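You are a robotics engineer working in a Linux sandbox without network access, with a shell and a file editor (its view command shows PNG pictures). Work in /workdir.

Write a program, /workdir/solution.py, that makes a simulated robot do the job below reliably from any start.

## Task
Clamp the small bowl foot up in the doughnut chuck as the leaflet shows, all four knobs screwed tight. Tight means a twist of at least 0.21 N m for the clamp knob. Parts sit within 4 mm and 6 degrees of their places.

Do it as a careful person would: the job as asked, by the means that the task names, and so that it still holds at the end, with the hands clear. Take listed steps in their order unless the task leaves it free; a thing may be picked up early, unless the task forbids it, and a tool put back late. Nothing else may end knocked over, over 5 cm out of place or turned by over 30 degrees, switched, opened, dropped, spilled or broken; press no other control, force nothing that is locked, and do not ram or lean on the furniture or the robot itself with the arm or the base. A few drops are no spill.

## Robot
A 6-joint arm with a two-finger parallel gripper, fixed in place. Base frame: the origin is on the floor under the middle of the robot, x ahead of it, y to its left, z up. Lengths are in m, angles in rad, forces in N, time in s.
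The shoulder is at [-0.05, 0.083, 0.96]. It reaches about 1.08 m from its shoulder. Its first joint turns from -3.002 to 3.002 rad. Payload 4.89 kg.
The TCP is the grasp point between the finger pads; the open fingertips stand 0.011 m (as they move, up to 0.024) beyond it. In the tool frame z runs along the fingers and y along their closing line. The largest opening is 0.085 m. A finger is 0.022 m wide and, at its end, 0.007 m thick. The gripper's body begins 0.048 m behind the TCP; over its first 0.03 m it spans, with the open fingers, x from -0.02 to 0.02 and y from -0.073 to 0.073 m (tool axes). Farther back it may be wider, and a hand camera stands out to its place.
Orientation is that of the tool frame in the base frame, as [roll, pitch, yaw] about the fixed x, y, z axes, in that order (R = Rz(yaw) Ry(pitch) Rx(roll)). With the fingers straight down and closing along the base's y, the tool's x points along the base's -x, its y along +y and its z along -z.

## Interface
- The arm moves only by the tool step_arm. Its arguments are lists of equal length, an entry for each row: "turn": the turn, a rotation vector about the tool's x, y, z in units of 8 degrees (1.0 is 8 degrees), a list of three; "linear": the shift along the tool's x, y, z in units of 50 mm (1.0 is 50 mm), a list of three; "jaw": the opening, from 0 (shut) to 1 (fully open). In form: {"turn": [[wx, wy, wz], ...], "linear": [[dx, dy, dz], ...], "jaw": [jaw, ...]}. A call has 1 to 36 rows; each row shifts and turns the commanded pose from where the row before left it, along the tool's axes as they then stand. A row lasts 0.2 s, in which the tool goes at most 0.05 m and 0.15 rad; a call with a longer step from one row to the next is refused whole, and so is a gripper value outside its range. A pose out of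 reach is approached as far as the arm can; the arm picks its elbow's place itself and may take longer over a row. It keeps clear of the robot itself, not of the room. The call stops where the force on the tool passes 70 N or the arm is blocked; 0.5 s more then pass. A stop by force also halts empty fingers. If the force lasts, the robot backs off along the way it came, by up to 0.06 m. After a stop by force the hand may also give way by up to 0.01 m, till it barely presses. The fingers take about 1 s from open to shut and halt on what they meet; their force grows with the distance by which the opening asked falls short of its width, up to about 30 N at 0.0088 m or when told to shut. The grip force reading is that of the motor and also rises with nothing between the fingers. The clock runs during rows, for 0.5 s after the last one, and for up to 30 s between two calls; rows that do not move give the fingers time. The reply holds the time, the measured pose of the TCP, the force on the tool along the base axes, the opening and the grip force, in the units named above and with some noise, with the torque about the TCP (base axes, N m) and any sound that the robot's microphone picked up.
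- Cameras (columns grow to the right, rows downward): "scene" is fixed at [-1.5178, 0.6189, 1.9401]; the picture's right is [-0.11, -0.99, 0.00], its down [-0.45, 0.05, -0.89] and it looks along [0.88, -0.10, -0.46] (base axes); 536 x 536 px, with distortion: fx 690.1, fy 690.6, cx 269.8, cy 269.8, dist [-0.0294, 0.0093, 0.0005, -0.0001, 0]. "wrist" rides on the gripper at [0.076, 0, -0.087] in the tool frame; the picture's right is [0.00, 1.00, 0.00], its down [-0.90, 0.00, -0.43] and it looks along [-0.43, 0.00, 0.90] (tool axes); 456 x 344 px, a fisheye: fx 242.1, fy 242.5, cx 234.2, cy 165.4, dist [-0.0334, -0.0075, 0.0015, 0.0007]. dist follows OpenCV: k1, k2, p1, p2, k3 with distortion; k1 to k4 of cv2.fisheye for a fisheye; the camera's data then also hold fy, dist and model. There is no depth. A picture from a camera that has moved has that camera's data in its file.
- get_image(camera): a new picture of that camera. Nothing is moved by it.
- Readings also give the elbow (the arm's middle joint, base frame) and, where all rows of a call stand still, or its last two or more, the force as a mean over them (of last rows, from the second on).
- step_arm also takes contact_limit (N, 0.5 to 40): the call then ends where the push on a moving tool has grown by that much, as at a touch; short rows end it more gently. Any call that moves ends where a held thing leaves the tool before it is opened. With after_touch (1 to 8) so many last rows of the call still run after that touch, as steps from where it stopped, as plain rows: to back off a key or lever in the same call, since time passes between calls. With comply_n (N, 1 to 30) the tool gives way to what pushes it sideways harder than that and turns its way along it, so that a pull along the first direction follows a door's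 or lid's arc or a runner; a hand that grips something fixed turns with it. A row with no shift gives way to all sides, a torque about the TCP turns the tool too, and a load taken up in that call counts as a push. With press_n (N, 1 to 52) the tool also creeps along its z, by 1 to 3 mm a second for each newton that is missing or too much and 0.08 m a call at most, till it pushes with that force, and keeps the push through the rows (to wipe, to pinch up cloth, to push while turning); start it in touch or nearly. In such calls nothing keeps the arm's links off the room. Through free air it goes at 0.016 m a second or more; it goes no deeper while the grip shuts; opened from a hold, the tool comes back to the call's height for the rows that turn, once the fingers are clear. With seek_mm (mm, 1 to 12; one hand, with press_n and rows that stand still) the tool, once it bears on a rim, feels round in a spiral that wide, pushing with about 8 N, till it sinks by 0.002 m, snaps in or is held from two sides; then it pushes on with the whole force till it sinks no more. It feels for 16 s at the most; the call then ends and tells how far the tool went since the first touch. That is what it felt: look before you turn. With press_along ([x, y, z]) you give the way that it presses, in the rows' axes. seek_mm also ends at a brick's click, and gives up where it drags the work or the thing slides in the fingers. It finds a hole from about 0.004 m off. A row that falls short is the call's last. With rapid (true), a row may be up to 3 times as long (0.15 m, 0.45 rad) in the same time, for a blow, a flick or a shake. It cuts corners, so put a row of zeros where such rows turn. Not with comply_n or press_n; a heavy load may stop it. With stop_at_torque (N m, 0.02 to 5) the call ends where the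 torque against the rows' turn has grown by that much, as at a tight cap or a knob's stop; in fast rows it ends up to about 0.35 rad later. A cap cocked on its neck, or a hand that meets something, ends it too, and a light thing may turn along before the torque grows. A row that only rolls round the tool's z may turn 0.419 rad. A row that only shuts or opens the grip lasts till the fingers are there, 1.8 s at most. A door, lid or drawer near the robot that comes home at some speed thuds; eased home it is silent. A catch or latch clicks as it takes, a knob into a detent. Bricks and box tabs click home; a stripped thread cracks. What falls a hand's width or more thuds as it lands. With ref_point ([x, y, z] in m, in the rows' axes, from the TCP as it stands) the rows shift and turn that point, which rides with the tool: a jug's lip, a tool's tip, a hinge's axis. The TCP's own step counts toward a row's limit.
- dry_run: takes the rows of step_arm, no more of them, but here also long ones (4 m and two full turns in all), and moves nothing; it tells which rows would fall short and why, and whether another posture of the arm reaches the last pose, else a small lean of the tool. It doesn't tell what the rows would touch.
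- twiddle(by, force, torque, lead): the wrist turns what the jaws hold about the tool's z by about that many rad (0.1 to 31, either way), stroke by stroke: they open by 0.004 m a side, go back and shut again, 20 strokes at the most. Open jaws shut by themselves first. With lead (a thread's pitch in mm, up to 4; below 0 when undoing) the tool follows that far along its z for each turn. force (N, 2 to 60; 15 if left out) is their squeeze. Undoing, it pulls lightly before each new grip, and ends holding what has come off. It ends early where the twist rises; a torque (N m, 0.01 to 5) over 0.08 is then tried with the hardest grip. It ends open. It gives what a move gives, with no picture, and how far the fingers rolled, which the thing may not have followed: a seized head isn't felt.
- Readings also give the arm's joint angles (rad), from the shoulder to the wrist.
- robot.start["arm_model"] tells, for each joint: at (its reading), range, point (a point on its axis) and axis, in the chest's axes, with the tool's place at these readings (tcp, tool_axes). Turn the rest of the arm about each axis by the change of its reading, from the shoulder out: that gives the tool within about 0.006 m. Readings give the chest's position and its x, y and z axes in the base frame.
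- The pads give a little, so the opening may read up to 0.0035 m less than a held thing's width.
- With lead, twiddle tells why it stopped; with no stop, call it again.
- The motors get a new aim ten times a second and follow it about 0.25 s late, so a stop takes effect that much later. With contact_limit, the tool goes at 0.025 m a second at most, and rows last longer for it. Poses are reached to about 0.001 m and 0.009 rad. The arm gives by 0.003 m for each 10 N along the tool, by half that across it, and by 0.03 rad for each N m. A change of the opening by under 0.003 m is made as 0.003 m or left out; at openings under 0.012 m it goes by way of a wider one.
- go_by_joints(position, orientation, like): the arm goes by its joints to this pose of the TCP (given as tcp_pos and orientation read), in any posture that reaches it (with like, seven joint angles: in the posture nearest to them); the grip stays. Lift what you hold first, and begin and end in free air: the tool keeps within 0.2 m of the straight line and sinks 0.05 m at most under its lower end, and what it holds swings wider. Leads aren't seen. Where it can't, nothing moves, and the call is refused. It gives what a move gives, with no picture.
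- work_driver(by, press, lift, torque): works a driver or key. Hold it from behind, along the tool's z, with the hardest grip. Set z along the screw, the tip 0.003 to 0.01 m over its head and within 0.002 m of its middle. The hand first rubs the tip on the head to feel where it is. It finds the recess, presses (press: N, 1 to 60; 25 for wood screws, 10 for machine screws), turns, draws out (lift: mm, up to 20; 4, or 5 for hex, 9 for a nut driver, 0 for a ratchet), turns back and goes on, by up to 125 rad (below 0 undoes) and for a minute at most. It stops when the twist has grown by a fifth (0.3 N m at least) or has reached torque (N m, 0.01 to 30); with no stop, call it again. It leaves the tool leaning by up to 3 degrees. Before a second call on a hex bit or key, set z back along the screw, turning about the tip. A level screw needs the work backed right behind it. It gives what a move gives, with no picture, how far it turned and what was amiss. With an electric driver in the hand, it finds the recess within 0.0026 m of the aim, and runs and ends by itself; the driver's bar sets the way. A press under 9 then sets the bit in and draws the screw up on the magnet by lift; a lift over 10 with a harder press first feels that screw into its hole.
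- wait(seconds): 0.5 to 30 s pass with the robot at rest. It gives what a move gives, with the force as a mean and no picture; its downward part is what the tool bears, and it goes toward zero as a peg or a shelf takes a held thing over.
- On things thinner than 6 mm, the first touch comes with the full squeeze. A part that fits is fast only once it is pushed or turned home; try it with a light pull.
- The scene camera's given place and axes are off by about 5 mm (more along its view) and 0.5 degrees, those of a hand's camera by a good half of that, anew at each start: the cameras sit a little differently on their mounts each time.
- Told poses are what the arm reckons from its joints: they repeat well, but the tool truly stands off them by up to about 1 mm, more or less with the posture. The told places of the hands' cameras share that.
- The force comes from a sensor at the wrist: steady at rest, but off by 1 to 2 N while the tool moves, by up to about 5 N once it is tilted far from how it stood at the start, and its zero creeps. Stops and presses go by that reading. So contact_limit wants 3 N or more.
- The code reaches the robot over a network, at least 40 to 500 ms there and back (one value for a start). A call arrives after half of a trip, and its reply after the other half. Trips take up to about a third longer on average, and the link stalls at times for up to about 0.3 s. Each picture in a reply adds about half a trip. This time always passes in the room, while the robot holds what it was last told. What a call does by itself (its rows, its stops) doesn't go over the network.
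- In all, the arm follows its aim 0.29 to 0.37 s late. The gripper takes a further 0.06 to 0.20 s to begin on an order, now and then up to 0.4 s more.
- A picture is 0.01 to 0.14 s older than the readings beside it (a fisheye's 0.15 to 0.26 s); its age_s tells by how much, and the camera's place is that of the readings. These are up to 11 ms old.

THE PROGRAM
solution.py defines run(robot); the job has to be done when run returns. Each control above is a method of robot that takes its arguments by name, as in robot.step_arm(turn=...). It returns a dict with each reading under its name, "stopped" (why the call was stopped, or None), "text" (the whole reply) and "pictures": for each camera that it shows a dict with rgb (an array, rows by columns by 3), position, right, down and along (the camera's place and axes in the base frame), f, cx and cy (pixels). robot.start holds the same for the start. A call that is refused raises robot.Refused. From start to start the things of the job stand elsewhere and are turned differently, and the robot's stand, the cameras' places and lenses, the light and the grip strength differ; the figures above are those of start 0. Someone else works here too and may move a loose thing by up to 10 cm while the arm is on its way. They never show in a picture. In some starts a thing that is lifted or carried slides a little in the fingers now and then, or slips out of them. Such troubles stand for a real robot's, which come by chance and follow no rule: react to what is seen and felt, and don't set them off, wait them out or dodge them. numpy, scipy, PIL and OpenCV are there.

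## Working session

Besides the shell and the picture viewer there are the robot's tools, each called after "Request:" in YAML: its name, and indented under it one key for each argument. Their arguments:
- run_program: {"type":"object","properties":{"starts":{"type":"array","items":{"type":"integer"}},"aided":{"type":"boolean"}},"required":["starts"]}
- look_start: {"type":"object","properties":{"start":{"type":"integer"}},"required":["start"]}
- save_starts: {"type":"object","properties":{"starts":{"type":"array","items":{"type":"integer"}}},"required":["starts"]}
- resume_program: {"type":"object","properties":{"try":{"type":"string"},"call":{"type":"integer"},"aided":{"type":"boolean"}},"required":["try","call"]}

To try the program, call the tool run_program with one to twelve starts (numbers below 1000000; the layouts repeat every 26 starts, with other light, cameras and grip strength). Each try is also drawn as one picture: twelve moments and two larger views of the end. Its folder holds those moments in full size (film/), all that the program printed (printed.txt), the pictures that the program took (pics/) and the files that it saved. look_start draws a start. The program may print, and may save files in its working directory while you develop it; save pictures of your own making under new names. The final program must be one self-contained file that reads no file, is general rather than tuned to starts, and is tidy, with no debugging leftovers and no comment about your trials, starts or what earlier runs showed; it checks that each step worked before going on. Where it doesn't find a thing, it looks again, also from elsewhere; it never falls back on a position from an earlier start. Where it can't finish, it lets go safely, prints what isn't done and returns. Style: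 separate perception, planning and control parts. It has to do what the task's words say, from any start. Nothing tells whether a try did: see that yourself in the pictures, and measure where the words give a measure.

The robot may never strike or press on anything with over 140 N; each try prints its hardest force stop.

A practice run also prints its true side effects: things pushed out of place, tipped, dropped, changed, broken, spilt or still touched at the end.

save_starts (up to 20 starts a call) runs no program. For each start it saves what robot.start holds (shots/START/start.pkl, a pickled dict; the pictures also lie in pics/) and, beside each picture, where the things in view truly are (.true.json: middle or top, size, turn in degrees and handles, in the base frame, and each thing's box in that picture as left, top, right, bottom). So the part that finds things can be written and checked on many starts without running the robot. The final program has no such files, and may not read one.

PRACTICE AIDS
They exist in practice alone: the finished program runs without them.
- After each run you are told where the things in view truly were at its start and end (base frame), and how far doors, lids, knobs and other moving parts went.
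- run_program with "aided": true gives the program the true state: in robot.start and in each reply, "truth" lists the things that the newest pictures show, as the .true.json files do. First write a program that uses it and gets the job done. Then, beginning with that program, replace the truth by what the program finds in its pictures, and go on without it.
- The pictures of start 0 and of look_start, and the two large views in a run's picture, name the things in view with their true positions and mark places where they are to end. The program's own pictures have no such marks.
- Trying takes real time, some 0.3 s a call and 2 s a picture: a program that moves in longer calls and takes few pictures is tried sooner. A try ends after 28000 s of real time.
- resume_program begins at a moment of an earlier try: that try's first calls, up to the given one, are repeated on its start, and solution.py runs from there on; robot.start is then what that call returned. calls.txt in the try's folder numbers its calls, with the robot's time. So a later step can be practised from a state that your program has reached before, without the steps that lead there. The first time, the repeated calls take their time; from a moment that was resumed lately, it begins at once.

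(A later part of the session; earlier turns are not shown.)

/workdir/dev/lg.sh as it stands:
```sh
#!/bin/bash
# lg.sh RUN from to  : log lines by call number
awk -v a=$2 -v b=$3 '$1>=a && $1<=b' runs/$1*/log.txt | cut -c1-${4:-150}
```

Request:
run_program:
  starts: [7802,7803,7804,7806,7807,7808,7809,7812,7813,7816,7818,7820]

```text
start 7802: the program ran to its end; ended at 1458 s after 288 calls; force stops 0; side effects: none; picture: runs/042_start7802/film.png
truly, at the start (base frame, m): centring block middle [0.692, 0.331, 0.76], turned -42.0 degrees; rim pad middle [0.252, 0.806, 0.744], turned -51.0 degrees; small tenoned bowl middle [0.545, 0.266, 0.77], turned 160.0 degrees; cork collar middle [0.12, 0.702, 0.744], turned 25.0 degrees; clamp ring middle [0.42, 0.5, 0.746], turned -133.0 degrees; stop sleeve middle [0.66, 0.12, 0.771], turned 128.0 degrees; stop sleeve middle [0.657, 0.21, 0.771], turned 172.0 degrees; stop sleeve middle [0.76, 0.282, 0.771], turned 163.0 degrees; stop sleeve middle [0.62, 0.182, 0.771], turned -173.0 degrees; clamp knob middle [0.247, 0.612, 0.749], turned -161.0 degrees; clamp knob middle [0.395, 0.326, 0.749], turned -104.0 degrees; clamp knob middle [0.315, 0.642, 0.749], turned 86.0 degrees; clamp knob middle [0.337, 0.386, 0.749], turned 123.0 degrees
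truly, at the end (base frame, m): rim pad middle [0.55, 0.411, 0.8], turned -50.0 degrees; small tenoned bowl middle [0.551, 0.412, 0.834], turned 160.0 degrees; cork collar middle [0.55, 0.411, 0.854], turned 25.0 degrees; clamp ring middle [0.55, 0.412, 0.864], turned -135.0 degrees; stop sleeve middle [0.55, 0.491, 0.827], turned 155.0 degrees; stop sleeve middle [0.471, 0.412, 0.827], turned 133.0 degrees; stop sleeve middle [0.55, 0.333, 0.827], turned -143.0 degrees; clamp knob middle [0.471, 0.412, 0.88], turned 133.0 degrees; clamp knob middle [0.55, 0.333, 0.88], turned 170.0 degrees; clamp knob middle [0.629, 0.412, 0.88], turned 3.0 degrees; clamp knob middle [0.55, 0.491, 0.88], turned 44.0 degrees; doughnut chuck leaflet middle [0.678, 0.564, 0.887], turned -45.0 degrees
[288] Done: the bowl is clamped and all four knobs are tight.
calls 288 pics 57 cpu 38

start 7803: the program ran to its end; ended at 1435 s after 299 calls; force stops 0; side effects: none; picture: runs/042_start7803/film.png
truly, at the start (base frame, m): centring block middle [0.727, 0.332, 0.76], turned -48.0 degrees; rim pad middle [0.343, 0.801, 0.744], turned -88.0 degrees; small tenoned bowl middle [0.659, 0.195, 0.77], turned -44.0 degrees; cork collar middle [0.131, 0.639, 0.744], turned 146.0 degrees; clamp ring middle [0.424, 0.554, 0.746], turned -56.0 degrees; stop sleeve middle [0.847, 0.236, 0.771], turned -14.0 degrees; stop sleeve middle [0.741, 0.092, 0.771], turned -82.0 degrees; stop sleeve middle [0.601, 0.294, 0.771], turned -96.0 degrees; clamp knob middle [0.507, 0.261, 0.749], turned 65.0 degrees; clamp knob middle [0.28, 0.616, 0.749], turned 132.0 degrees; clamp knob middle [0.165, 0.778, 0.749], turned 175.0 degrees; clamp knob middle [0.24, 0.665, 0.749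], turned -48.0 degrees
truly, at the end (base frame, m): rim pad middle [0.551, 0.412, 0.8], turned -97.0 degrees; small tenoned bowl middle [0.551, 0.412, 0.834], turned -44.0 degrees; cork collar middle [0.55, 0.412, 0.854], turned 146.0 degrees; clamp ring middle [0.55, 0.412, 0.864], turned -45.0 degrees; stop sleeve middle [0.551, 0.332, 0.827], turned 47.0 degrees; stop sleeve middle [0.551, 0.491, 0.827], turned -112.0 degrees; stop sleeve middle [0.472, 0.411, 0.827], turned -170.0 degrees; clamp knob middle [0.55, 0.333, 0.88], turned -8.0 degrees; clamp knob middle [0.55, 0.491, 0.88], turned 97.0 degrees; clamp knob middle [0.629, 0.412, 0.88], turned 146.0 degrees; clamp knob middle [0.471, 0.412, 0.88], turned -127.0 degrees; doughnut chuck leaflet middle [0.658, 0.59, 0.887], turned -45.0 degrees
[39] Trying again: the fingers shut to 0 mm instead of 19 mm.
[299] Done: the bowl is clamped and all four knobs are tight.
calls 299 pics 60 cpu 39

start 7804: the program ran to its end; ended at 1465 s after 324 calls; force stops 0; side effects: none; picture: runs/042_start7804/film.png
truly, at the start (base frame, m): centring block middle [0.875, 0.386, 0.76], turned -39.0 degrees; rim pad middle [0.425, 0.838, 0.744], turned 129.0 degrees; small tenoned bowl middle [0.776, 0.289, 0.77], turned -62.0 degrees; cork collar middle [0.308, 0.685, 0.744], turned -157.0 degrees; clamp ring middle [0.584, 0.636, 0.746], turned -46.0 degrees; stop sleeve middle [1.002, 0.398, 0.771], turned -24.0 degrees; stop sleeve middle [0.663, 0.267, 0.771], turned 54.0 degrees; stop sleeve middle [0.629, 0.497, 0.771], turned -5.0 degrees; stop sleeve middle [0.904, 0.254, 0.771], turned -135.0 degrees; clamp knob middle [0.536, 0.501, 0.749], turned -134.0 degrees; clamp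 knob middle [0.605, 0.414, 0.749], turned 26.0 degrees; clamp knob middle [0.429, 0.606, 0.749], turned -19.0 degrees; clamp knob middle [0.478, 0.72, 0.749], turned 125.0 degrees
truly, at the end (base frame, m): rim pad middle [0.728, 0.447, 0.8], turned 129.0 degrees; small tenoned bowl middle [0.727, 0.448, 0.834], turned -62.0 degrees; cork collar middle [0.726, 0.448, 0.854], turned -158.0 degrees; clamp ring middle [0.728, 0.447, 0.864], turned -45.0 degrees; stop sleeve middle [0.648, 0.447, 0.827], turned 39.0 degrees; stop sleeve middle [0.727, 0.368, 0.827], turned -120.0 degrees; clamp knob middle [0.648, 0.447, 0.88], turned 167.0 degrees; clamp knob middle [0.727, 0.368, 0.88], turned 19.0 degrees; clamp knob middle [0.727, 0.526, 0.88], turned -98.0 degrees; clamp knob middle [0.806, 0.447, 0.88], turned 47.0 degrees; doughnut chuck leaflet middle [0.835, 0.625, 0.887], turned -45.0 degrees
[49] Trying again: the part left the fingers.
[324] Done: the bowl is clamped and all four knobs are tight.
calls 324 pics 66 cpu 50

start 7806: the program ran to its end; ended at 1416 s after 303 calls; force stops 0; side effects: none; picture: runs/042_start7806/film.png
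truly, at the start (base frame, m): centring block middle [0.802, 0.089, 0.76], turned 135.0 degrees; rim pad middle [0.316, 0.746, 0.744], turned 159.0 degrees; small tenoned bowl middle [0.707, 0.205, 0.77], turned -100.0 degrees; cork collar middle [0.225, 0.596, 0.744], turned 46.0 degrees; clamp ring middle [0.486, 0.525, 0.746], turned -45.0 degrees; stop sleeve middle [0.852, 0.167, 0.771], turned -72.0 degrees; stop sleeve middle [0.519, 0.242, 0.771], turned -109.0 degrees; stop sleeve middle [0.838, 0.246, 0.771], turned -92.0 degrees; stop sleeve middle [0.929, 0.161, 0.771], turned 154.0 degrees; clamp knob middle [0.373, 0.374, 0.749], turned 113.0 degrees; clamp knob middle [0.473, 0.276, 0.749], turned 51.0 degrees; clamp knob middle [0.5, 0.338, 0.749], turned -127.0 degrees; clamp knob middle [0.346, 0.434, 0.749], turned 46.0 degrees
truly, at the end (base frame, m): rim pad middle [0.62, 0.341, 0.8], turned 158.0 degrees; small tenoned bowl middle [0.621, 0.341, 0.834], turned -100.0 degrees; cork collar middle [0.622, 0.34, 0.854], turned 47.0 degrees; clamp ring middle [0.621, 0.341, 0.864], turned -45.0 degrees; stop sleeve middle [0.621, 0.42, 0.827], turned -42.0 degrees; stop sleeve middle [0.542, 0.341, 0.827], turned -138.0 degrees; stop sleeve middle [0.622, 0.262, 0.827], turned -116.0 degrees; clamp knob middle [0.621, 0.262, 0.88], turned 29.0 degrees; clamp knob middle [0.7, 0.341, 0.88], turned 10.0 degrees; clamp knob middle [0.621, 0.42, 0.88], turned -104.0 degrees; clamp knob middle [0.542, 0.341, 0.88], turned -35.0 degrees; doughnut chuck leaflet middle [0.731, 0.519, 0.887], turned -44.0 degrees
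[92] Trying again: the part left the fingers.
[303] Done: the bowl is clamped and all four knobs are tight.
calls 303 pics 64 cpu 61

start 7807: the program ran to its end; ended at 1418 s after 313 calls; force stops 0; side effects: none; picture: runs/042_start7807/film.png
truly, at the start (base frame, m): centring block middle [0.646, 0.321, 0.76], turned 163.0 degrees; rim pad middle [0.327, 0.699, 0.744], turned 134.0 degrees; small tenoned bowl middle [0.527, 0.205, 0.77], turned 111.0 degrees; cork collar middle [0.236, 0.85, 0.744], turned -141.0 degrees; clamp ring middle [0.416, 0.513, 0.746], turned -36.0 degrees; stop sleeve middle [0.841, 0.264, 0.771], turned 54.0 degrees; stop sleeve middle [0.651, 0.168, 0.771], turned -46.0 degrees; stop sleeve middle [0.719, 0.116, 0.771], turned 46.0 degrees; clamp knob middle [0.257, 0.613, 0.749], turned 173.0 degrees; clamp knob middle [0.046, 0.708, 0.749], turned -29.0 degrees; clamp knob middle [0.277, 0.451, 0.749], turned -45.0 degrees; clamp knob middle [0.463, 0.318, 0.749], turned 53.0 degrees; shaft guide middle [0.055, 0.786, 0.744], turned -45.0 degrees; mill spring middle [-0.008, 0.808, 0.748], turned -45.0 degrees
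truly, at the end (base frame, m): rim pad middle [0.55, 0.413, 0.8], turned 134.0 degrees; small tenoned bowl middle [0.551, 0.412, 0.834], turned 111.0 degrees; cork collar middle [0.552, 0.411, 0.854], turned -139.0 degrees; clamp ring middle [0.549, 0.412, 0.864], turned -45.0 degrees; stop sleeve middle [0.55, 0.491, 0.827], turned 159.0 degrees; stop sleeve middle [0.55, 0.332, 0.827], turned -132.0 degrees; stop sleeve middle [0.471, 0.412, 0.827], turned 76.0 degrees; clamp knob middle [0.55, 0.491, 0.88], turned 91.0 degrees; clamp knob middle [0.471, 0.412, 0.88], turned -106.0 degrees; clamp knob middle [0.629, 0.412, 0.88], turned -73.0 degrees; clamp knob middle [0.55, 0.333, 0.88], turned 10.0 degrees; doughnut chuck leaflet middle [0.613, 0.628, 0.887], turned -46.0 degrees
[38] Trying again: the fingers shut to 0 mm instead of 32 mm.
[313] Done: the bowl is clamped and all four knobs are tight.
calls 313 pics 63 cpu 38

start 7808: the program ran to its end; ended at 1342 s after 289 calls; force stops 0; side effects: none; picture: runs/042_start7808/film.png
truly, at the start (base frame, m): centring block middle [0.939, 0.382, 0.76], turned 21.0 degrees; rim pad middle [0.463, 0.813, 0.744], turned 76.0 degrees; small tenoned bowl middle [0.719, 0.302, 0.77], turned -11.0 degrees; cork collar middle [0.296, 0.726, 0.744], turned -2.0 degrees; clamp ring middle [0.566, 0.588, 0.746], turned -44.0 degrees; stop sleeve middle [0.909, 0.274, 0.771], turned -113.0 degrees; stop sleeve middle [0.596, 0.42, 0.771], turned -45.0 degrees; stop sleeve middle [0.814, 0.214, 0.771], turned -95.0 degrees; stop sleeve middle [0.841, 0.152, 0.771], turned 117.0 degrees; clamp knob middle [0.601, 0.351, 0.749], turned 45.0 degrees; clamp knob middle [0.536, 0.433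, 0.749], turned 124.0 degrees; clamp knob middle [0.467, 0.494, 0.749], turned 69.0 degrees; clamp knob middle [0.394, 0.644, 0.749], turned 166.0 degrees
truly, at the end (base frame, m): rim pad middle [0.692, 0.482, 0.8], turned 75.0 degrees; small tenoned bowl middle [0.693, 0.482, 0.834], turned -11.0 degrees; cork collar middle [0.692, 0.483, 0.854], turned -3.0 degrees; clamp ring middle [0.692, 0.482, 0.864], turned -45.0 degrees; stop sleeve middle [0.612, 0.482, 0.827], turned -45.0 degrees; stop sleeve middle [0.692, 0.403, 0.827], turned -51.0 degrees; stop sleeve middle [0.692, 0.562, 0.827], turned -138.0 degrees; clamp knob middle [0.771, 0.482, 0.88], turned 20.0 degrees; clamp knob middle [0.692, 0.561, 0.88], turned 42.0 degrees; clamp knob middle [0.692, 0.403, 0.88], turned 3.0 degrees; clamp knob middle [0.613, 0.482, 0.88], turned 86.0 degrees; doughnut chuck leaflet middle [0.799, 0.661, 0.887], turned -45.0 degrees
[289] Done: the bowl is clamped and all four knobs are tight.
calls 289 pics 57 cpu 47

start 7809: the program ran to its end; ended at 1375 s after 292 calls; force stops 0; side effects: none; picture: runs/042_start7809/film.png
truly, at the start (base frame, m): centring block middle [0.459, -0.881, 0.76], turned 168.0 degrees; rim pad middle [0.925, -0.335, 0.744], turned -41.0 degrees; small tenoned bowl middle [0.352, -0.634, 0.77], turned -143.0 degrees; cork collar middle [0.79, -0.161, 0.744], turned -27.0 degrees; clamp ring middle [0.663, -0.466, 0.746], turned -124.0 degrees; stop sleeve middle [0.31, -0.763, 0.771], turned 78.0 degrees; stop sleeve middle [0.57, -0.681, 0.771], turned -48.0 degrees; stop sleeve middle [0.202, -0.744, 0.771], turned 102.0 degrees; stop sleeve middle [0.352, -0.785, 0.771], turned -137.0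 degrees; clamp knob middle [0.449, -0.746, 0.749], turned 22.0 degrees; clamp knob middle [0.687, -0.213, 0.749], turned -11.0 degrees; clamp knob middle [0.644, -0.279, 0.749], turned -17.0 degrees; clamp knob middle [0.51, -0.347, 0.749], turned -129.0 degrees
truly, at the end (base frame, m): rim pad middle [0.517, -0.587, 0.8], turned -26.0 degrees; small tenoned bowl middle [0.517, -0.586, 0.834], turned -143.0 degrees; cork collar middle [0.516, -0.586, 0.854], turned -27.0 degrees; clamp ring middle [0.518, -0.586, 0.864], turned -135.0 degrees; stop sleeve middle [0.597, -0.586, 0.827], turned -19.0 degrees; stop sleeve middle [0.518, -0.507, 0.827], turned -152.0 degrees; clamp knob middle [0.517, -0.665, 0.88], turned -49.0 degrees; clamp knob middle [0.517, -0.507, 0.88], turned -91.0 degrees; clamp knob middle [0.438, -0.586, 0.88], turned -98.0 degrees; clamp knob middle [0.596, -0.586, 0.88], turned 160.0 degrees; doughnut chuck leaflet middle [0.696, -0.694, 0.887], turned -135.0 degrees
[292] Done: the bowl is clamped and all four knobs are tight.
calls 292 pics 57 cpu 43

start 7812: the program ran to its end; ended at 1511 s after 304 calls; force stops 0; side effects: none; picture: runs/042_start7812/film.png
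truly, at the start (base frame, m): centring block middle [0.939, 0.311, 0.76], turned 111.0 degrees; rim pad middle [0.48, 0.784, 0.744], turned 132.0 degrees; small tenoned bowl middle [0.763, 0.272, 0.77], turned -66.0 degrees; cork collar middle [0.248, 0.677, 0.744], turned -23.0 degrees; clamp ring middle [0.521, 0.526, 0.746], turned -38.0 degrees; stop sleeve middle [0.836, 0.111, 0.771], turned 160.0 degrees; stop sleeve middle [0.557, 0.287, 0.771], turned -158.0 degrees; stop sleeve middle [0.636, 0.245, 0.771], turned 76.0 degrees; stop sleeve middle [0.769, 0.129, 0.771], turned 150.0 degrees; clamp knob middle [0.483, 0.332, 0.749], turned 87.0 degrees; clamp knob middle [0.362, 0.473, 0.749], turned 39.0 degrees; clamp knob middle [0.377, 0.609, 0.749], turned -56.0 degrees; clamp knob middle [0.305, 0.562, 0.749], turned -50.0 degrees; shaft guide middle [0.161, 0.751, 0.744], turned -45.0 degrees; mill spring middle [0.098, 0.772, 0.748], turned -45.0 degrees
truly, at the end (base frame, m): rim pad middle [0.655, 0.376, 0.8], turned 132.0 degrees; small tenoned bowl middle [0.657, 0.377, 0.834], turned -66.0 degrees; cork collar middle [0.657, 0.376, 0.854], turned -23.0 degrees; clamp ring middle [0.656, 0.376, 0.864], turned -45.0 degrees; stop sleeve middle [0.656, 0.298, 0.827], turned 106.0 degrees; stop sleeve middle [0.577, 0.377, 0.827], turned 120.0 degrees; clamp knob middle [0.577, 0.376, 0.88], turned 50.0 degrees; clamp knob middle [0.735, 0.376, 0.88], turned -10.0 degrees; clamp knob middle [0.656, 0.297, 0.88], turned -137.0 degrees; clamp knob middle [0.656, 0.455, 0.88], turned -89.0 degrees; doughnut chuck leaflet middle [0.764, 0.555, 0.887], turned -45.0 degrees
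[22] Trying again: the fingers shut to 0 mm instead of 32 mm.
[304] Done: the bowl is clamped and all four knobs are tight.
calls 304 pics 59 cpu 45

start 7813: the program ran to its end; ended at 1347 s after 283 calls; force stops 0; side effects: none; picture: runs/042_start7813/film.png
truly, at the start (base frame, m): centring block middle [0.87, 0.262, 0.76], turned 78.0 degrees; rim pad middle [0.345, 0.777, 0.744], turned 134.0 degrees; small tenoned bowl middle [0.711, 0.197, 0.77], turned -146.0 degrees; cork collar middle [0.21, 0.677, 0.744], turned 145.0 degrees; clamp ring middle [0.49, 0.539, 0.746], turned -47.0 degrees; stop sleeve middle [0.775, 0.337, 0.771], turned 30.0 degrees; stop sleeve middle [0.6, 0.257, 0.771], turned -45.0 degrees; stop sleeve middle [0.791, 0.08, 0.771], turned -74.0 degrees; stop sleeve middle [0.819, 0.393, 0.771], turned 124.0 degrees; clamp knob middle [0.479, 0.313, 0.749], turned 109.0 degrees; clamp knob middle [0.535, 0.284, 0.749], turned -99.0 degrees; clamp knob middle [0.339, 0.51, 0.749], turned -49.0 degrees; clamp knob middle [0.266, 0.557, 0.749], turned -78.0 degrees
truly, at the end (base frame, m): rim pad middle [0.622, 0.412, 0.8], turned 134.0 degrees; small tenoned bowl middle [0.621, 0.412, 0.834], turned -146.0 degrees; cork collar middle [0.62, 0.413, 0.854], turned 145.0 degrees; clamp ring middle [0.621, 0.412, 0.864], turned -45.0 degrees; stop sleeve middle [0.541, 0.412, 0.827], turned 15.0 degrees; stop sleeve middle [0.62, 0.49, 0.827], turned -15.0 degrees; stop sleeve middle [0.622, 0.332, 0.827], turned 30.0 degrees; clamp knob middle [0.542, 0.412, 0.88], turned 86.0 degrees; clamp knob middle [0.7, 0.412, 0.88], turned -101.0 degrees; clamp knob middle [0.621, 0.333, 0.88], turned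 -146.0 degrees; clamp knob middle [0.621, 0.491, 0.88], turned -122.0 degrees; doughnut chuck leaflet middle [0.68, 0.643, 0.887], turned -44.0 degrees
[283] Done: the bowl is clamped and all four knobs are tight.
calls 283 pics 57 cpu 49

start 7816: the program ran to its end; ended at 1560 s after 338 calls; force stops 0; side effects: none; picture: runs/042_start7816/film.png
truly, at the start (base frame, m): centring block middle [0.931, 0.362, 0.76], turned -71.0 degrees; rim pad middle [0.294, 0.826, 0.744], turned 66.0 degrees; small tenoned bowl middle [0.606, 0.257, 0.77], turned -50.0 degrees; cork collar middle [0.16, 0.708, 0.744], turned -164.0 degrees; clamp ring middle [0.397, 0.625, 0.746], turned -30.0 degrees; stop sleeve middle [0.686, 0.177, 0.771], turned -39.0 degrees; stop sleeve middle [0.723, 0.111, 0.771], turned -94.0 degrees; stop sleeve middle [0.796, 0.386, 0.771], turned -81.0 degrees; stop sleeve middle [0.735, 0.185, 0.771], turned 170.0 degrees; clamp knob middle [0.485, 0.495, 0.749], turned 150.0 degrees; clamp knob middle [0.461, 0.367, 0.749], turned -79.0 degrees; clamp knob middle [0.269, 0.519, 0.749], turned 126.0 degrees
truly, at the end (base frame, m): rim pad middle [0.585, 0.448, 0.8], turned 67.0 degrees; small tenoned bowl middle [0.586, 0.448, 0.834], turned -50.0 degrees; cork collar middle [0.586, 0.447, 0.854], turned -170.0 degrees; clamp ring middle [0.586, 0.447, 0.864], turned -45.0 degrees; stop sleeve middle [0.586, 0.368, 0.827], turned -9.0 degrees; stop sleeve middle [0.586, 0.526, 0.827], turned -50.0 degrees; stop sleeve middle [0.507, 0.446, 0.827], turned 165.0 degrees; clamp knob middle [0.664, 0.447, 0.88], turned -86.0 degrees; clamp knob middle [0.585, 0.526, 0.88], turned -172.0 degrees; clamp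 knob middle [0.585, 0.368, 0.88], turned -180.0 degrees; clamp knob middle [0.506, 0.447, 0.88], turned 49.0 degrees; doughnut chuck leaflet middle [0.704, 0.618, 0.887], turned -45.0 degrees
[62] Trying again: the part left the fingers.
[178] Trying again: the part left the fingers.
[338] Done: the bowl is clamped and all four knobs are tight.
calls 338 pics 68 cpu 51

start 7818: the program ran to its end; ended at 1531 s after 300 calls; force stops 0; side effects: none; picture: runs/042_start7818/film.png
truly, at the start (base frame, m): centring block middle [0.779, 0.291, 0.76], turned -135.0 degrees; rim pad middle [0.419, 0.771, 0.744], turned 35.0 degrees; small tenoned bowl middle [0.613, 0.217, 0.77], turned 47.0 degrees; cork collar middle [0.286, 0.682, 0.744], turned -89.0 degrees; clamp ring middle [0.549, 0.505, 0.746], turned -135.0 degrees; stop sleeve middle [0.898, 0.251, 0.771], turned 96.0 degrees; stop sleeve middle [0.844, 0.114, 0.771], turned 13.0 degrees; stop sleeve middle [0.915, 0.363, 0.771], turned 106.0 degrees; stop sleeve middle [0.857, 0.186, 0.771], turned 120.0 degrees; clamp knob middle [0.516, 0.337, 0.749], turned -166.0 degrees; clamp knob middle [0.412, 0.403, 0.749], turned 31.0 degrees; clamp knob middle [0.395, 0.597, 0.749], turned -148.0 degrees; clamp knob middle [0.337, 0.556, 0.749], turned -156.0 degrees; shaft guide middle [0.161, 0.751, 0.744], turned -45.0 degrees
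truly, at the end (base frame, m): rim pad middle [0.656, 0.377, 0.8], turned 35.0 degrees; small tenoned bowl middle [0.657, 0.377, 0.834], turned 47.0 degrees; cork collar middle [0.656, 0.377, 0.854], turned -89.0 degrees; clamp ring middle [0.657, 0.376, 0.864], turned -135.0 degrees; stop sleeve middle [0.657, 0.297, 0.827], turned 126.0 degrees; stop sleeve middle [0.578, 0.376, 0.827], turned 28.0 degrees; stop sleeve middle [0.657, 0.456, 0.827], turned 134.0 degrees; clamp knob middle [0.735, 0.376, 0.88], turned 157.0 degrees; clamp knob middle [0.656, 0.297, 0.88], turned -50.0 degrees; clamp knob middle [0.577, 0.376, 0.88], turned 159.0 degrees; clamp knob middle [0.656, 0.455, 0.88], turned 122.0 degrees; doughnut chuck leaflet middle [0.764, 0.555, 0.887], turned -45.0 degrees
[52] Trying again: the hand touched something on its way.
[147] Trying again: the stop sleeve is not where it was, or something has come in its way.
[300] Done: the bowl is clamped and all four knobs are tight.
calls 300 pics 63 cpu 64

start 7820: the program ran to its end; ended at 1351 s after 290 calls; force stops 0; side effects: none; picture: runs/042_start7820/film.png
truly, at the start (base frame, m): centring block middle [0.318, -0.796, 0.76], turned -152.0 degrees; rim pad middle [0.769, -0.396, 0.744], turned 163.0 degrees; small tenoned bowl middle [0.221, -0.692, 0.77], turned 147.0 degrees; cork collar middle [0.68, -0.242, 0.744], turned -137.0 degrees; clamp ring middle [0.56, -0.522, 0.746], turned -135.0 degrees; stop sleeve middle [0.081, -0.903, 0.771], turned 174.0 degrees; stop sleeve middle [0.095, -0.845, 0.771], turned -85.0 degrees; stop sleeve middle [0.159, -0.786, 0.771], turned 129.0 degrees; stop sleeve middle [0.223, -0.878, 0.771], turned 171.0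 degrees; clamp knob middle [0.281, -0.582, 0.749], turned 16.0 degrees; clamp knob middle [0.393, -0.495, 0.749], turned -16.0 degrees; clamp knob middle [0.399, -0.396, 0.749], turned -155.0 degrees; clamp knob middle [0.602, -0.362, 0.749], turned 156.0 degrees
truly, at the end (base frame, m): rim pad middle [0.377, -0.657, 0.8], turned 162.0 degrees; small tenoned bowl middle [0.377, -0.657, 0.834], turned 147.0 degrees; cork collar middle [0.377, -0.658, 0.854], turned -136.0 degrees; clamp ring middle [0.376, -0.656, 0.864], turned -135.0 degrees; stop sleeve middle [0.455, -0.657, 0.827], turned 159.0 degrees; stop sleeve middle [0.298, -0.656, 0.827], turned -25.0 degrees; stop sleeve middle [0.376, -0.578, 0.827], turned 141.0 degrees; clamp knob middle [0.376, -0.577, 0.88], turned -68.0 degrees; clamp knob middle [0.376, -0.735, 0.88], turned -103.0 degrees; clamp knob middle [0.455, -0.656, 0.88], turned 141.0 degrees; clamp knob middle [0.297, -0.656, 0.88], turned 74.0 degrees; doughnut chuck leaflet middle [0.555, -0.764, 0.887], turned -135.0 degrees
[290] Done: the bowl is clamped and all four knobs are tight.
calls 290 pics 59 cpu 37
```

```bash
cd /workdir; dev/lg.sh 042_start7818 46 62 170; grep -hE "twid" runs/042_start7818/log.txt | cut -c1-330 | tail -8
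```

```text
 46  125.0 LOOK 13 confirm
 46  125.0 SEATED rim pad off [-0.3  0.3 -0.9] hits 72 share 0.90 tilt 0.3 yaw -0.0 
 46  125.0 TAKE bowl [-0.144 -0.081  0.03 ] tilt 0 lean 0 yaw -0 seats True cost -0.0018
 47  129.3    step 12  [0.6125 0.2168 0.8802] gap 0.0265 F [0.  0.  0.2]    
 48  131.4    step 3  [0.6125 0.2168 0.8801] gap 0.0564 F [0.  0.2 0.5]    
 49  131.4 LOOK 14 take
 49  131.4 ADJ [-0.2 -0.3  0. ] 
 50  134.1    step 3  [0.6125 0.2168 0.8802] gap 0.0564 F [ 0.  -0.1  0.6]    
 51  138.6    step 18 {'contact_limit': 6} [0.6134 0.2169 0.8194] gap 0.0564 F [-1.3  0.5  2.4] in row 18: the force on the tool changed by as much as was asked; t   
 52  141.2    step 8  [0.6125 0.2166 0.8801] gap 0.0564 F [ 0.1  0.3 -0.3]    
 52  141.2 PRINT Trying again: the hand touched something on its way.
 53  149.1    step 34  [0.6272 0.2294 0.9654] gap 0.0564 F [1.  0.  0.6]    
 54  151.2    step 3  [0.6272 0.2294 0.9654] gap 0.0853 F [1.1 0.  0.6]    
 55  151.2 LOOK 15 search
 56  160.9    step 36  [0.6885 0.1653 0.9653] gap 0.0853 F [0.1 0.3 0.4]    
 57  164.6    step 13  [0.6952 0.1584 0.9146] gap 0.0853 F [-0.1  0.2  1. ]    
 58  164.6 LOOK 16 search
 59  169.9    step 19  [0.6214 0.1599 0.9148] gap 0.0853 F [0.2 0.5 0.3]    
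 60  169.9 LOOK 17 search
 61  174.5    step 15  [0.6591 0.1959 0.923 ] gap 0.0853 F [-1.7 -1.  -0.4]    
 62  174.5 LOOK 18 search
 62  174.5 LEAD bowl [-0.124 -0.126  0.01 ] 4
 62  174.5 TRACES hits 337 share 0.94 tilt 0.0 yaw 0.3  [-0.124 -0.128  0.03 ] fill 0.90
 62  174.5 TAKE bowl [-0.124 -0.128  0.03 ] tilt 0 lean 0 yaw 0 seats True cost -0.0018
267 1251.5    twid 0 {'by': 3, 'force': 15, 'torque': 0.32, 'lead': 1.25} [0.7355 0.3761 0.9051] gap 0.0480 F [-0.1 -0.1  0.4]  M [0.0, -0.04, 0.0] t position: [-0.0, 0.0, 0.9599] chest axes: [[1.0, 0.0, 0.0], [0.0, 1.0, 0.0], [0.0, 0.0, 1.0]] fingers rolled: 3.002 strokes: 2  
269 1321.1    twid 0 {'by': 20, 'force': 15, 'torque': 0.32, 'lead': 1.25} [0.7352 0.3757 0.9044] gap 0.0480 F [-0.2 -0.2  0.3]  M [0.03, -0.03, -0.01] hest position: [-0.0, 0.0, 0.9599] chest axes: [[1.0, 0.0, 0.0], [0.0, 1.0, 0.0], [0.0, 0.0, 1.0]] fingers rolled: 15.882 strokes: 6  
271 1388.2    twid 0 {'by': 20, 'force': 15, 'torque': 0.32, 'lead': 1.25} [0.7353 0.3758 0.8993] gap 0.0480 F [ 0.1  0.  -0.1]  M [0.0, 0.0, -0.02] hest position: [-0.0, 0.0, 0.9599] chest axes: [[1.0, 0.0, 0.0], [0.0, 1.0, 0.0], [0.0, 0.0, 1.0]] fingers rolled: 15.708 strokes: 6  
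273 1426.8    twid 0 {'by': 20, 'force': 15, 'torque': 0.32, 'lead': 1.25} [0.7352 0.3758 0.8991] gap 0.0476 F [0.4 0.  0. ] t at the wrist rose to the torque asked for M [0.0, 0.04, -0.01] est position: [-0.0, 0.0, 0.9599] chest axes: [[1.0, 0.0, 0.0], [0.0, 1.0, 0.0], [0.0, 0.0, 1.0]] fingers rolled: 3.578 strokes: 4 stopped: 
279 1451.6    twid 0 {'by': 3, 'force': 15, 'torque': 0.32, 'lead': 1.25} [0.7353 0.376  0.8982] gap 0.0476 F [0.2 0.  0.3] t at the wrist rose to the torque asked for M [0.0, 0.01, -0.01] st position: [-0.0, 0.0, 0.9599] chest axes: [[1.0, 0.0, 0.0], [0.0, 1.0, 0.0], [0.0, 0.0, 1.0]] fingers rolled: 0.0 strokes: 2 stopped: the 
285 1475.2    twid 0 {'by': 3, 'force': 15, 'torque': 0.32, 'lead': 1.25} [0.5773 0.3762 0.8978] gap 0.0476 F [ 0.   0.1 -0.2] t at the wrist rose to the torque asked for M [-0.01, 0.0, -0.02] t position: [-0.0, 0.0, 0.9599] chest axes: [[1.0, 0.0, 0.0], [0.0, 1.0, 0.0], [0.0, 0.0, 1.0]] fingers rolled: 0.0 strokes: 2 stopped: t
291 1498.8    twid 0 {'by': 3, 'force': 15, 'torque': 0.32, 'lead': 1.25} [0.6564 0.4552 0.8976] gap 0.0476 F [0.2 0.1 0.1] t at the wrist rose to the torque asked for M [-0.01, 0.02, -0.02] st position: [-0.0, 0.0, 0.9599] chest axes: [[1.0, 0.0, 0.0], [0.0, 1.0, 0.0], [0.0, 0.0, 1.0]] fingers rolled: 0.0 strokes: 2 stopped: th
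297 1523.6    twid 0 {'by': 3, 'force': 15, 'torque': 0.32, 'lead': 1.25} [0.6565 0.297  0.898 ] gap 0.0476 F [-0.1  0.1  0.4] t at the wrist rose to the torque asked for M [-0.01, -0.02, 0.0] st position: [-0.0, 0.0, 0.9599] chest axes: [[1.0, 0.0, 0.0], [0.0, 1.0, 0.0], [0.0, 0.0, 1.0]] fingers rolled: 0.262 strokes: 2 stopped
```

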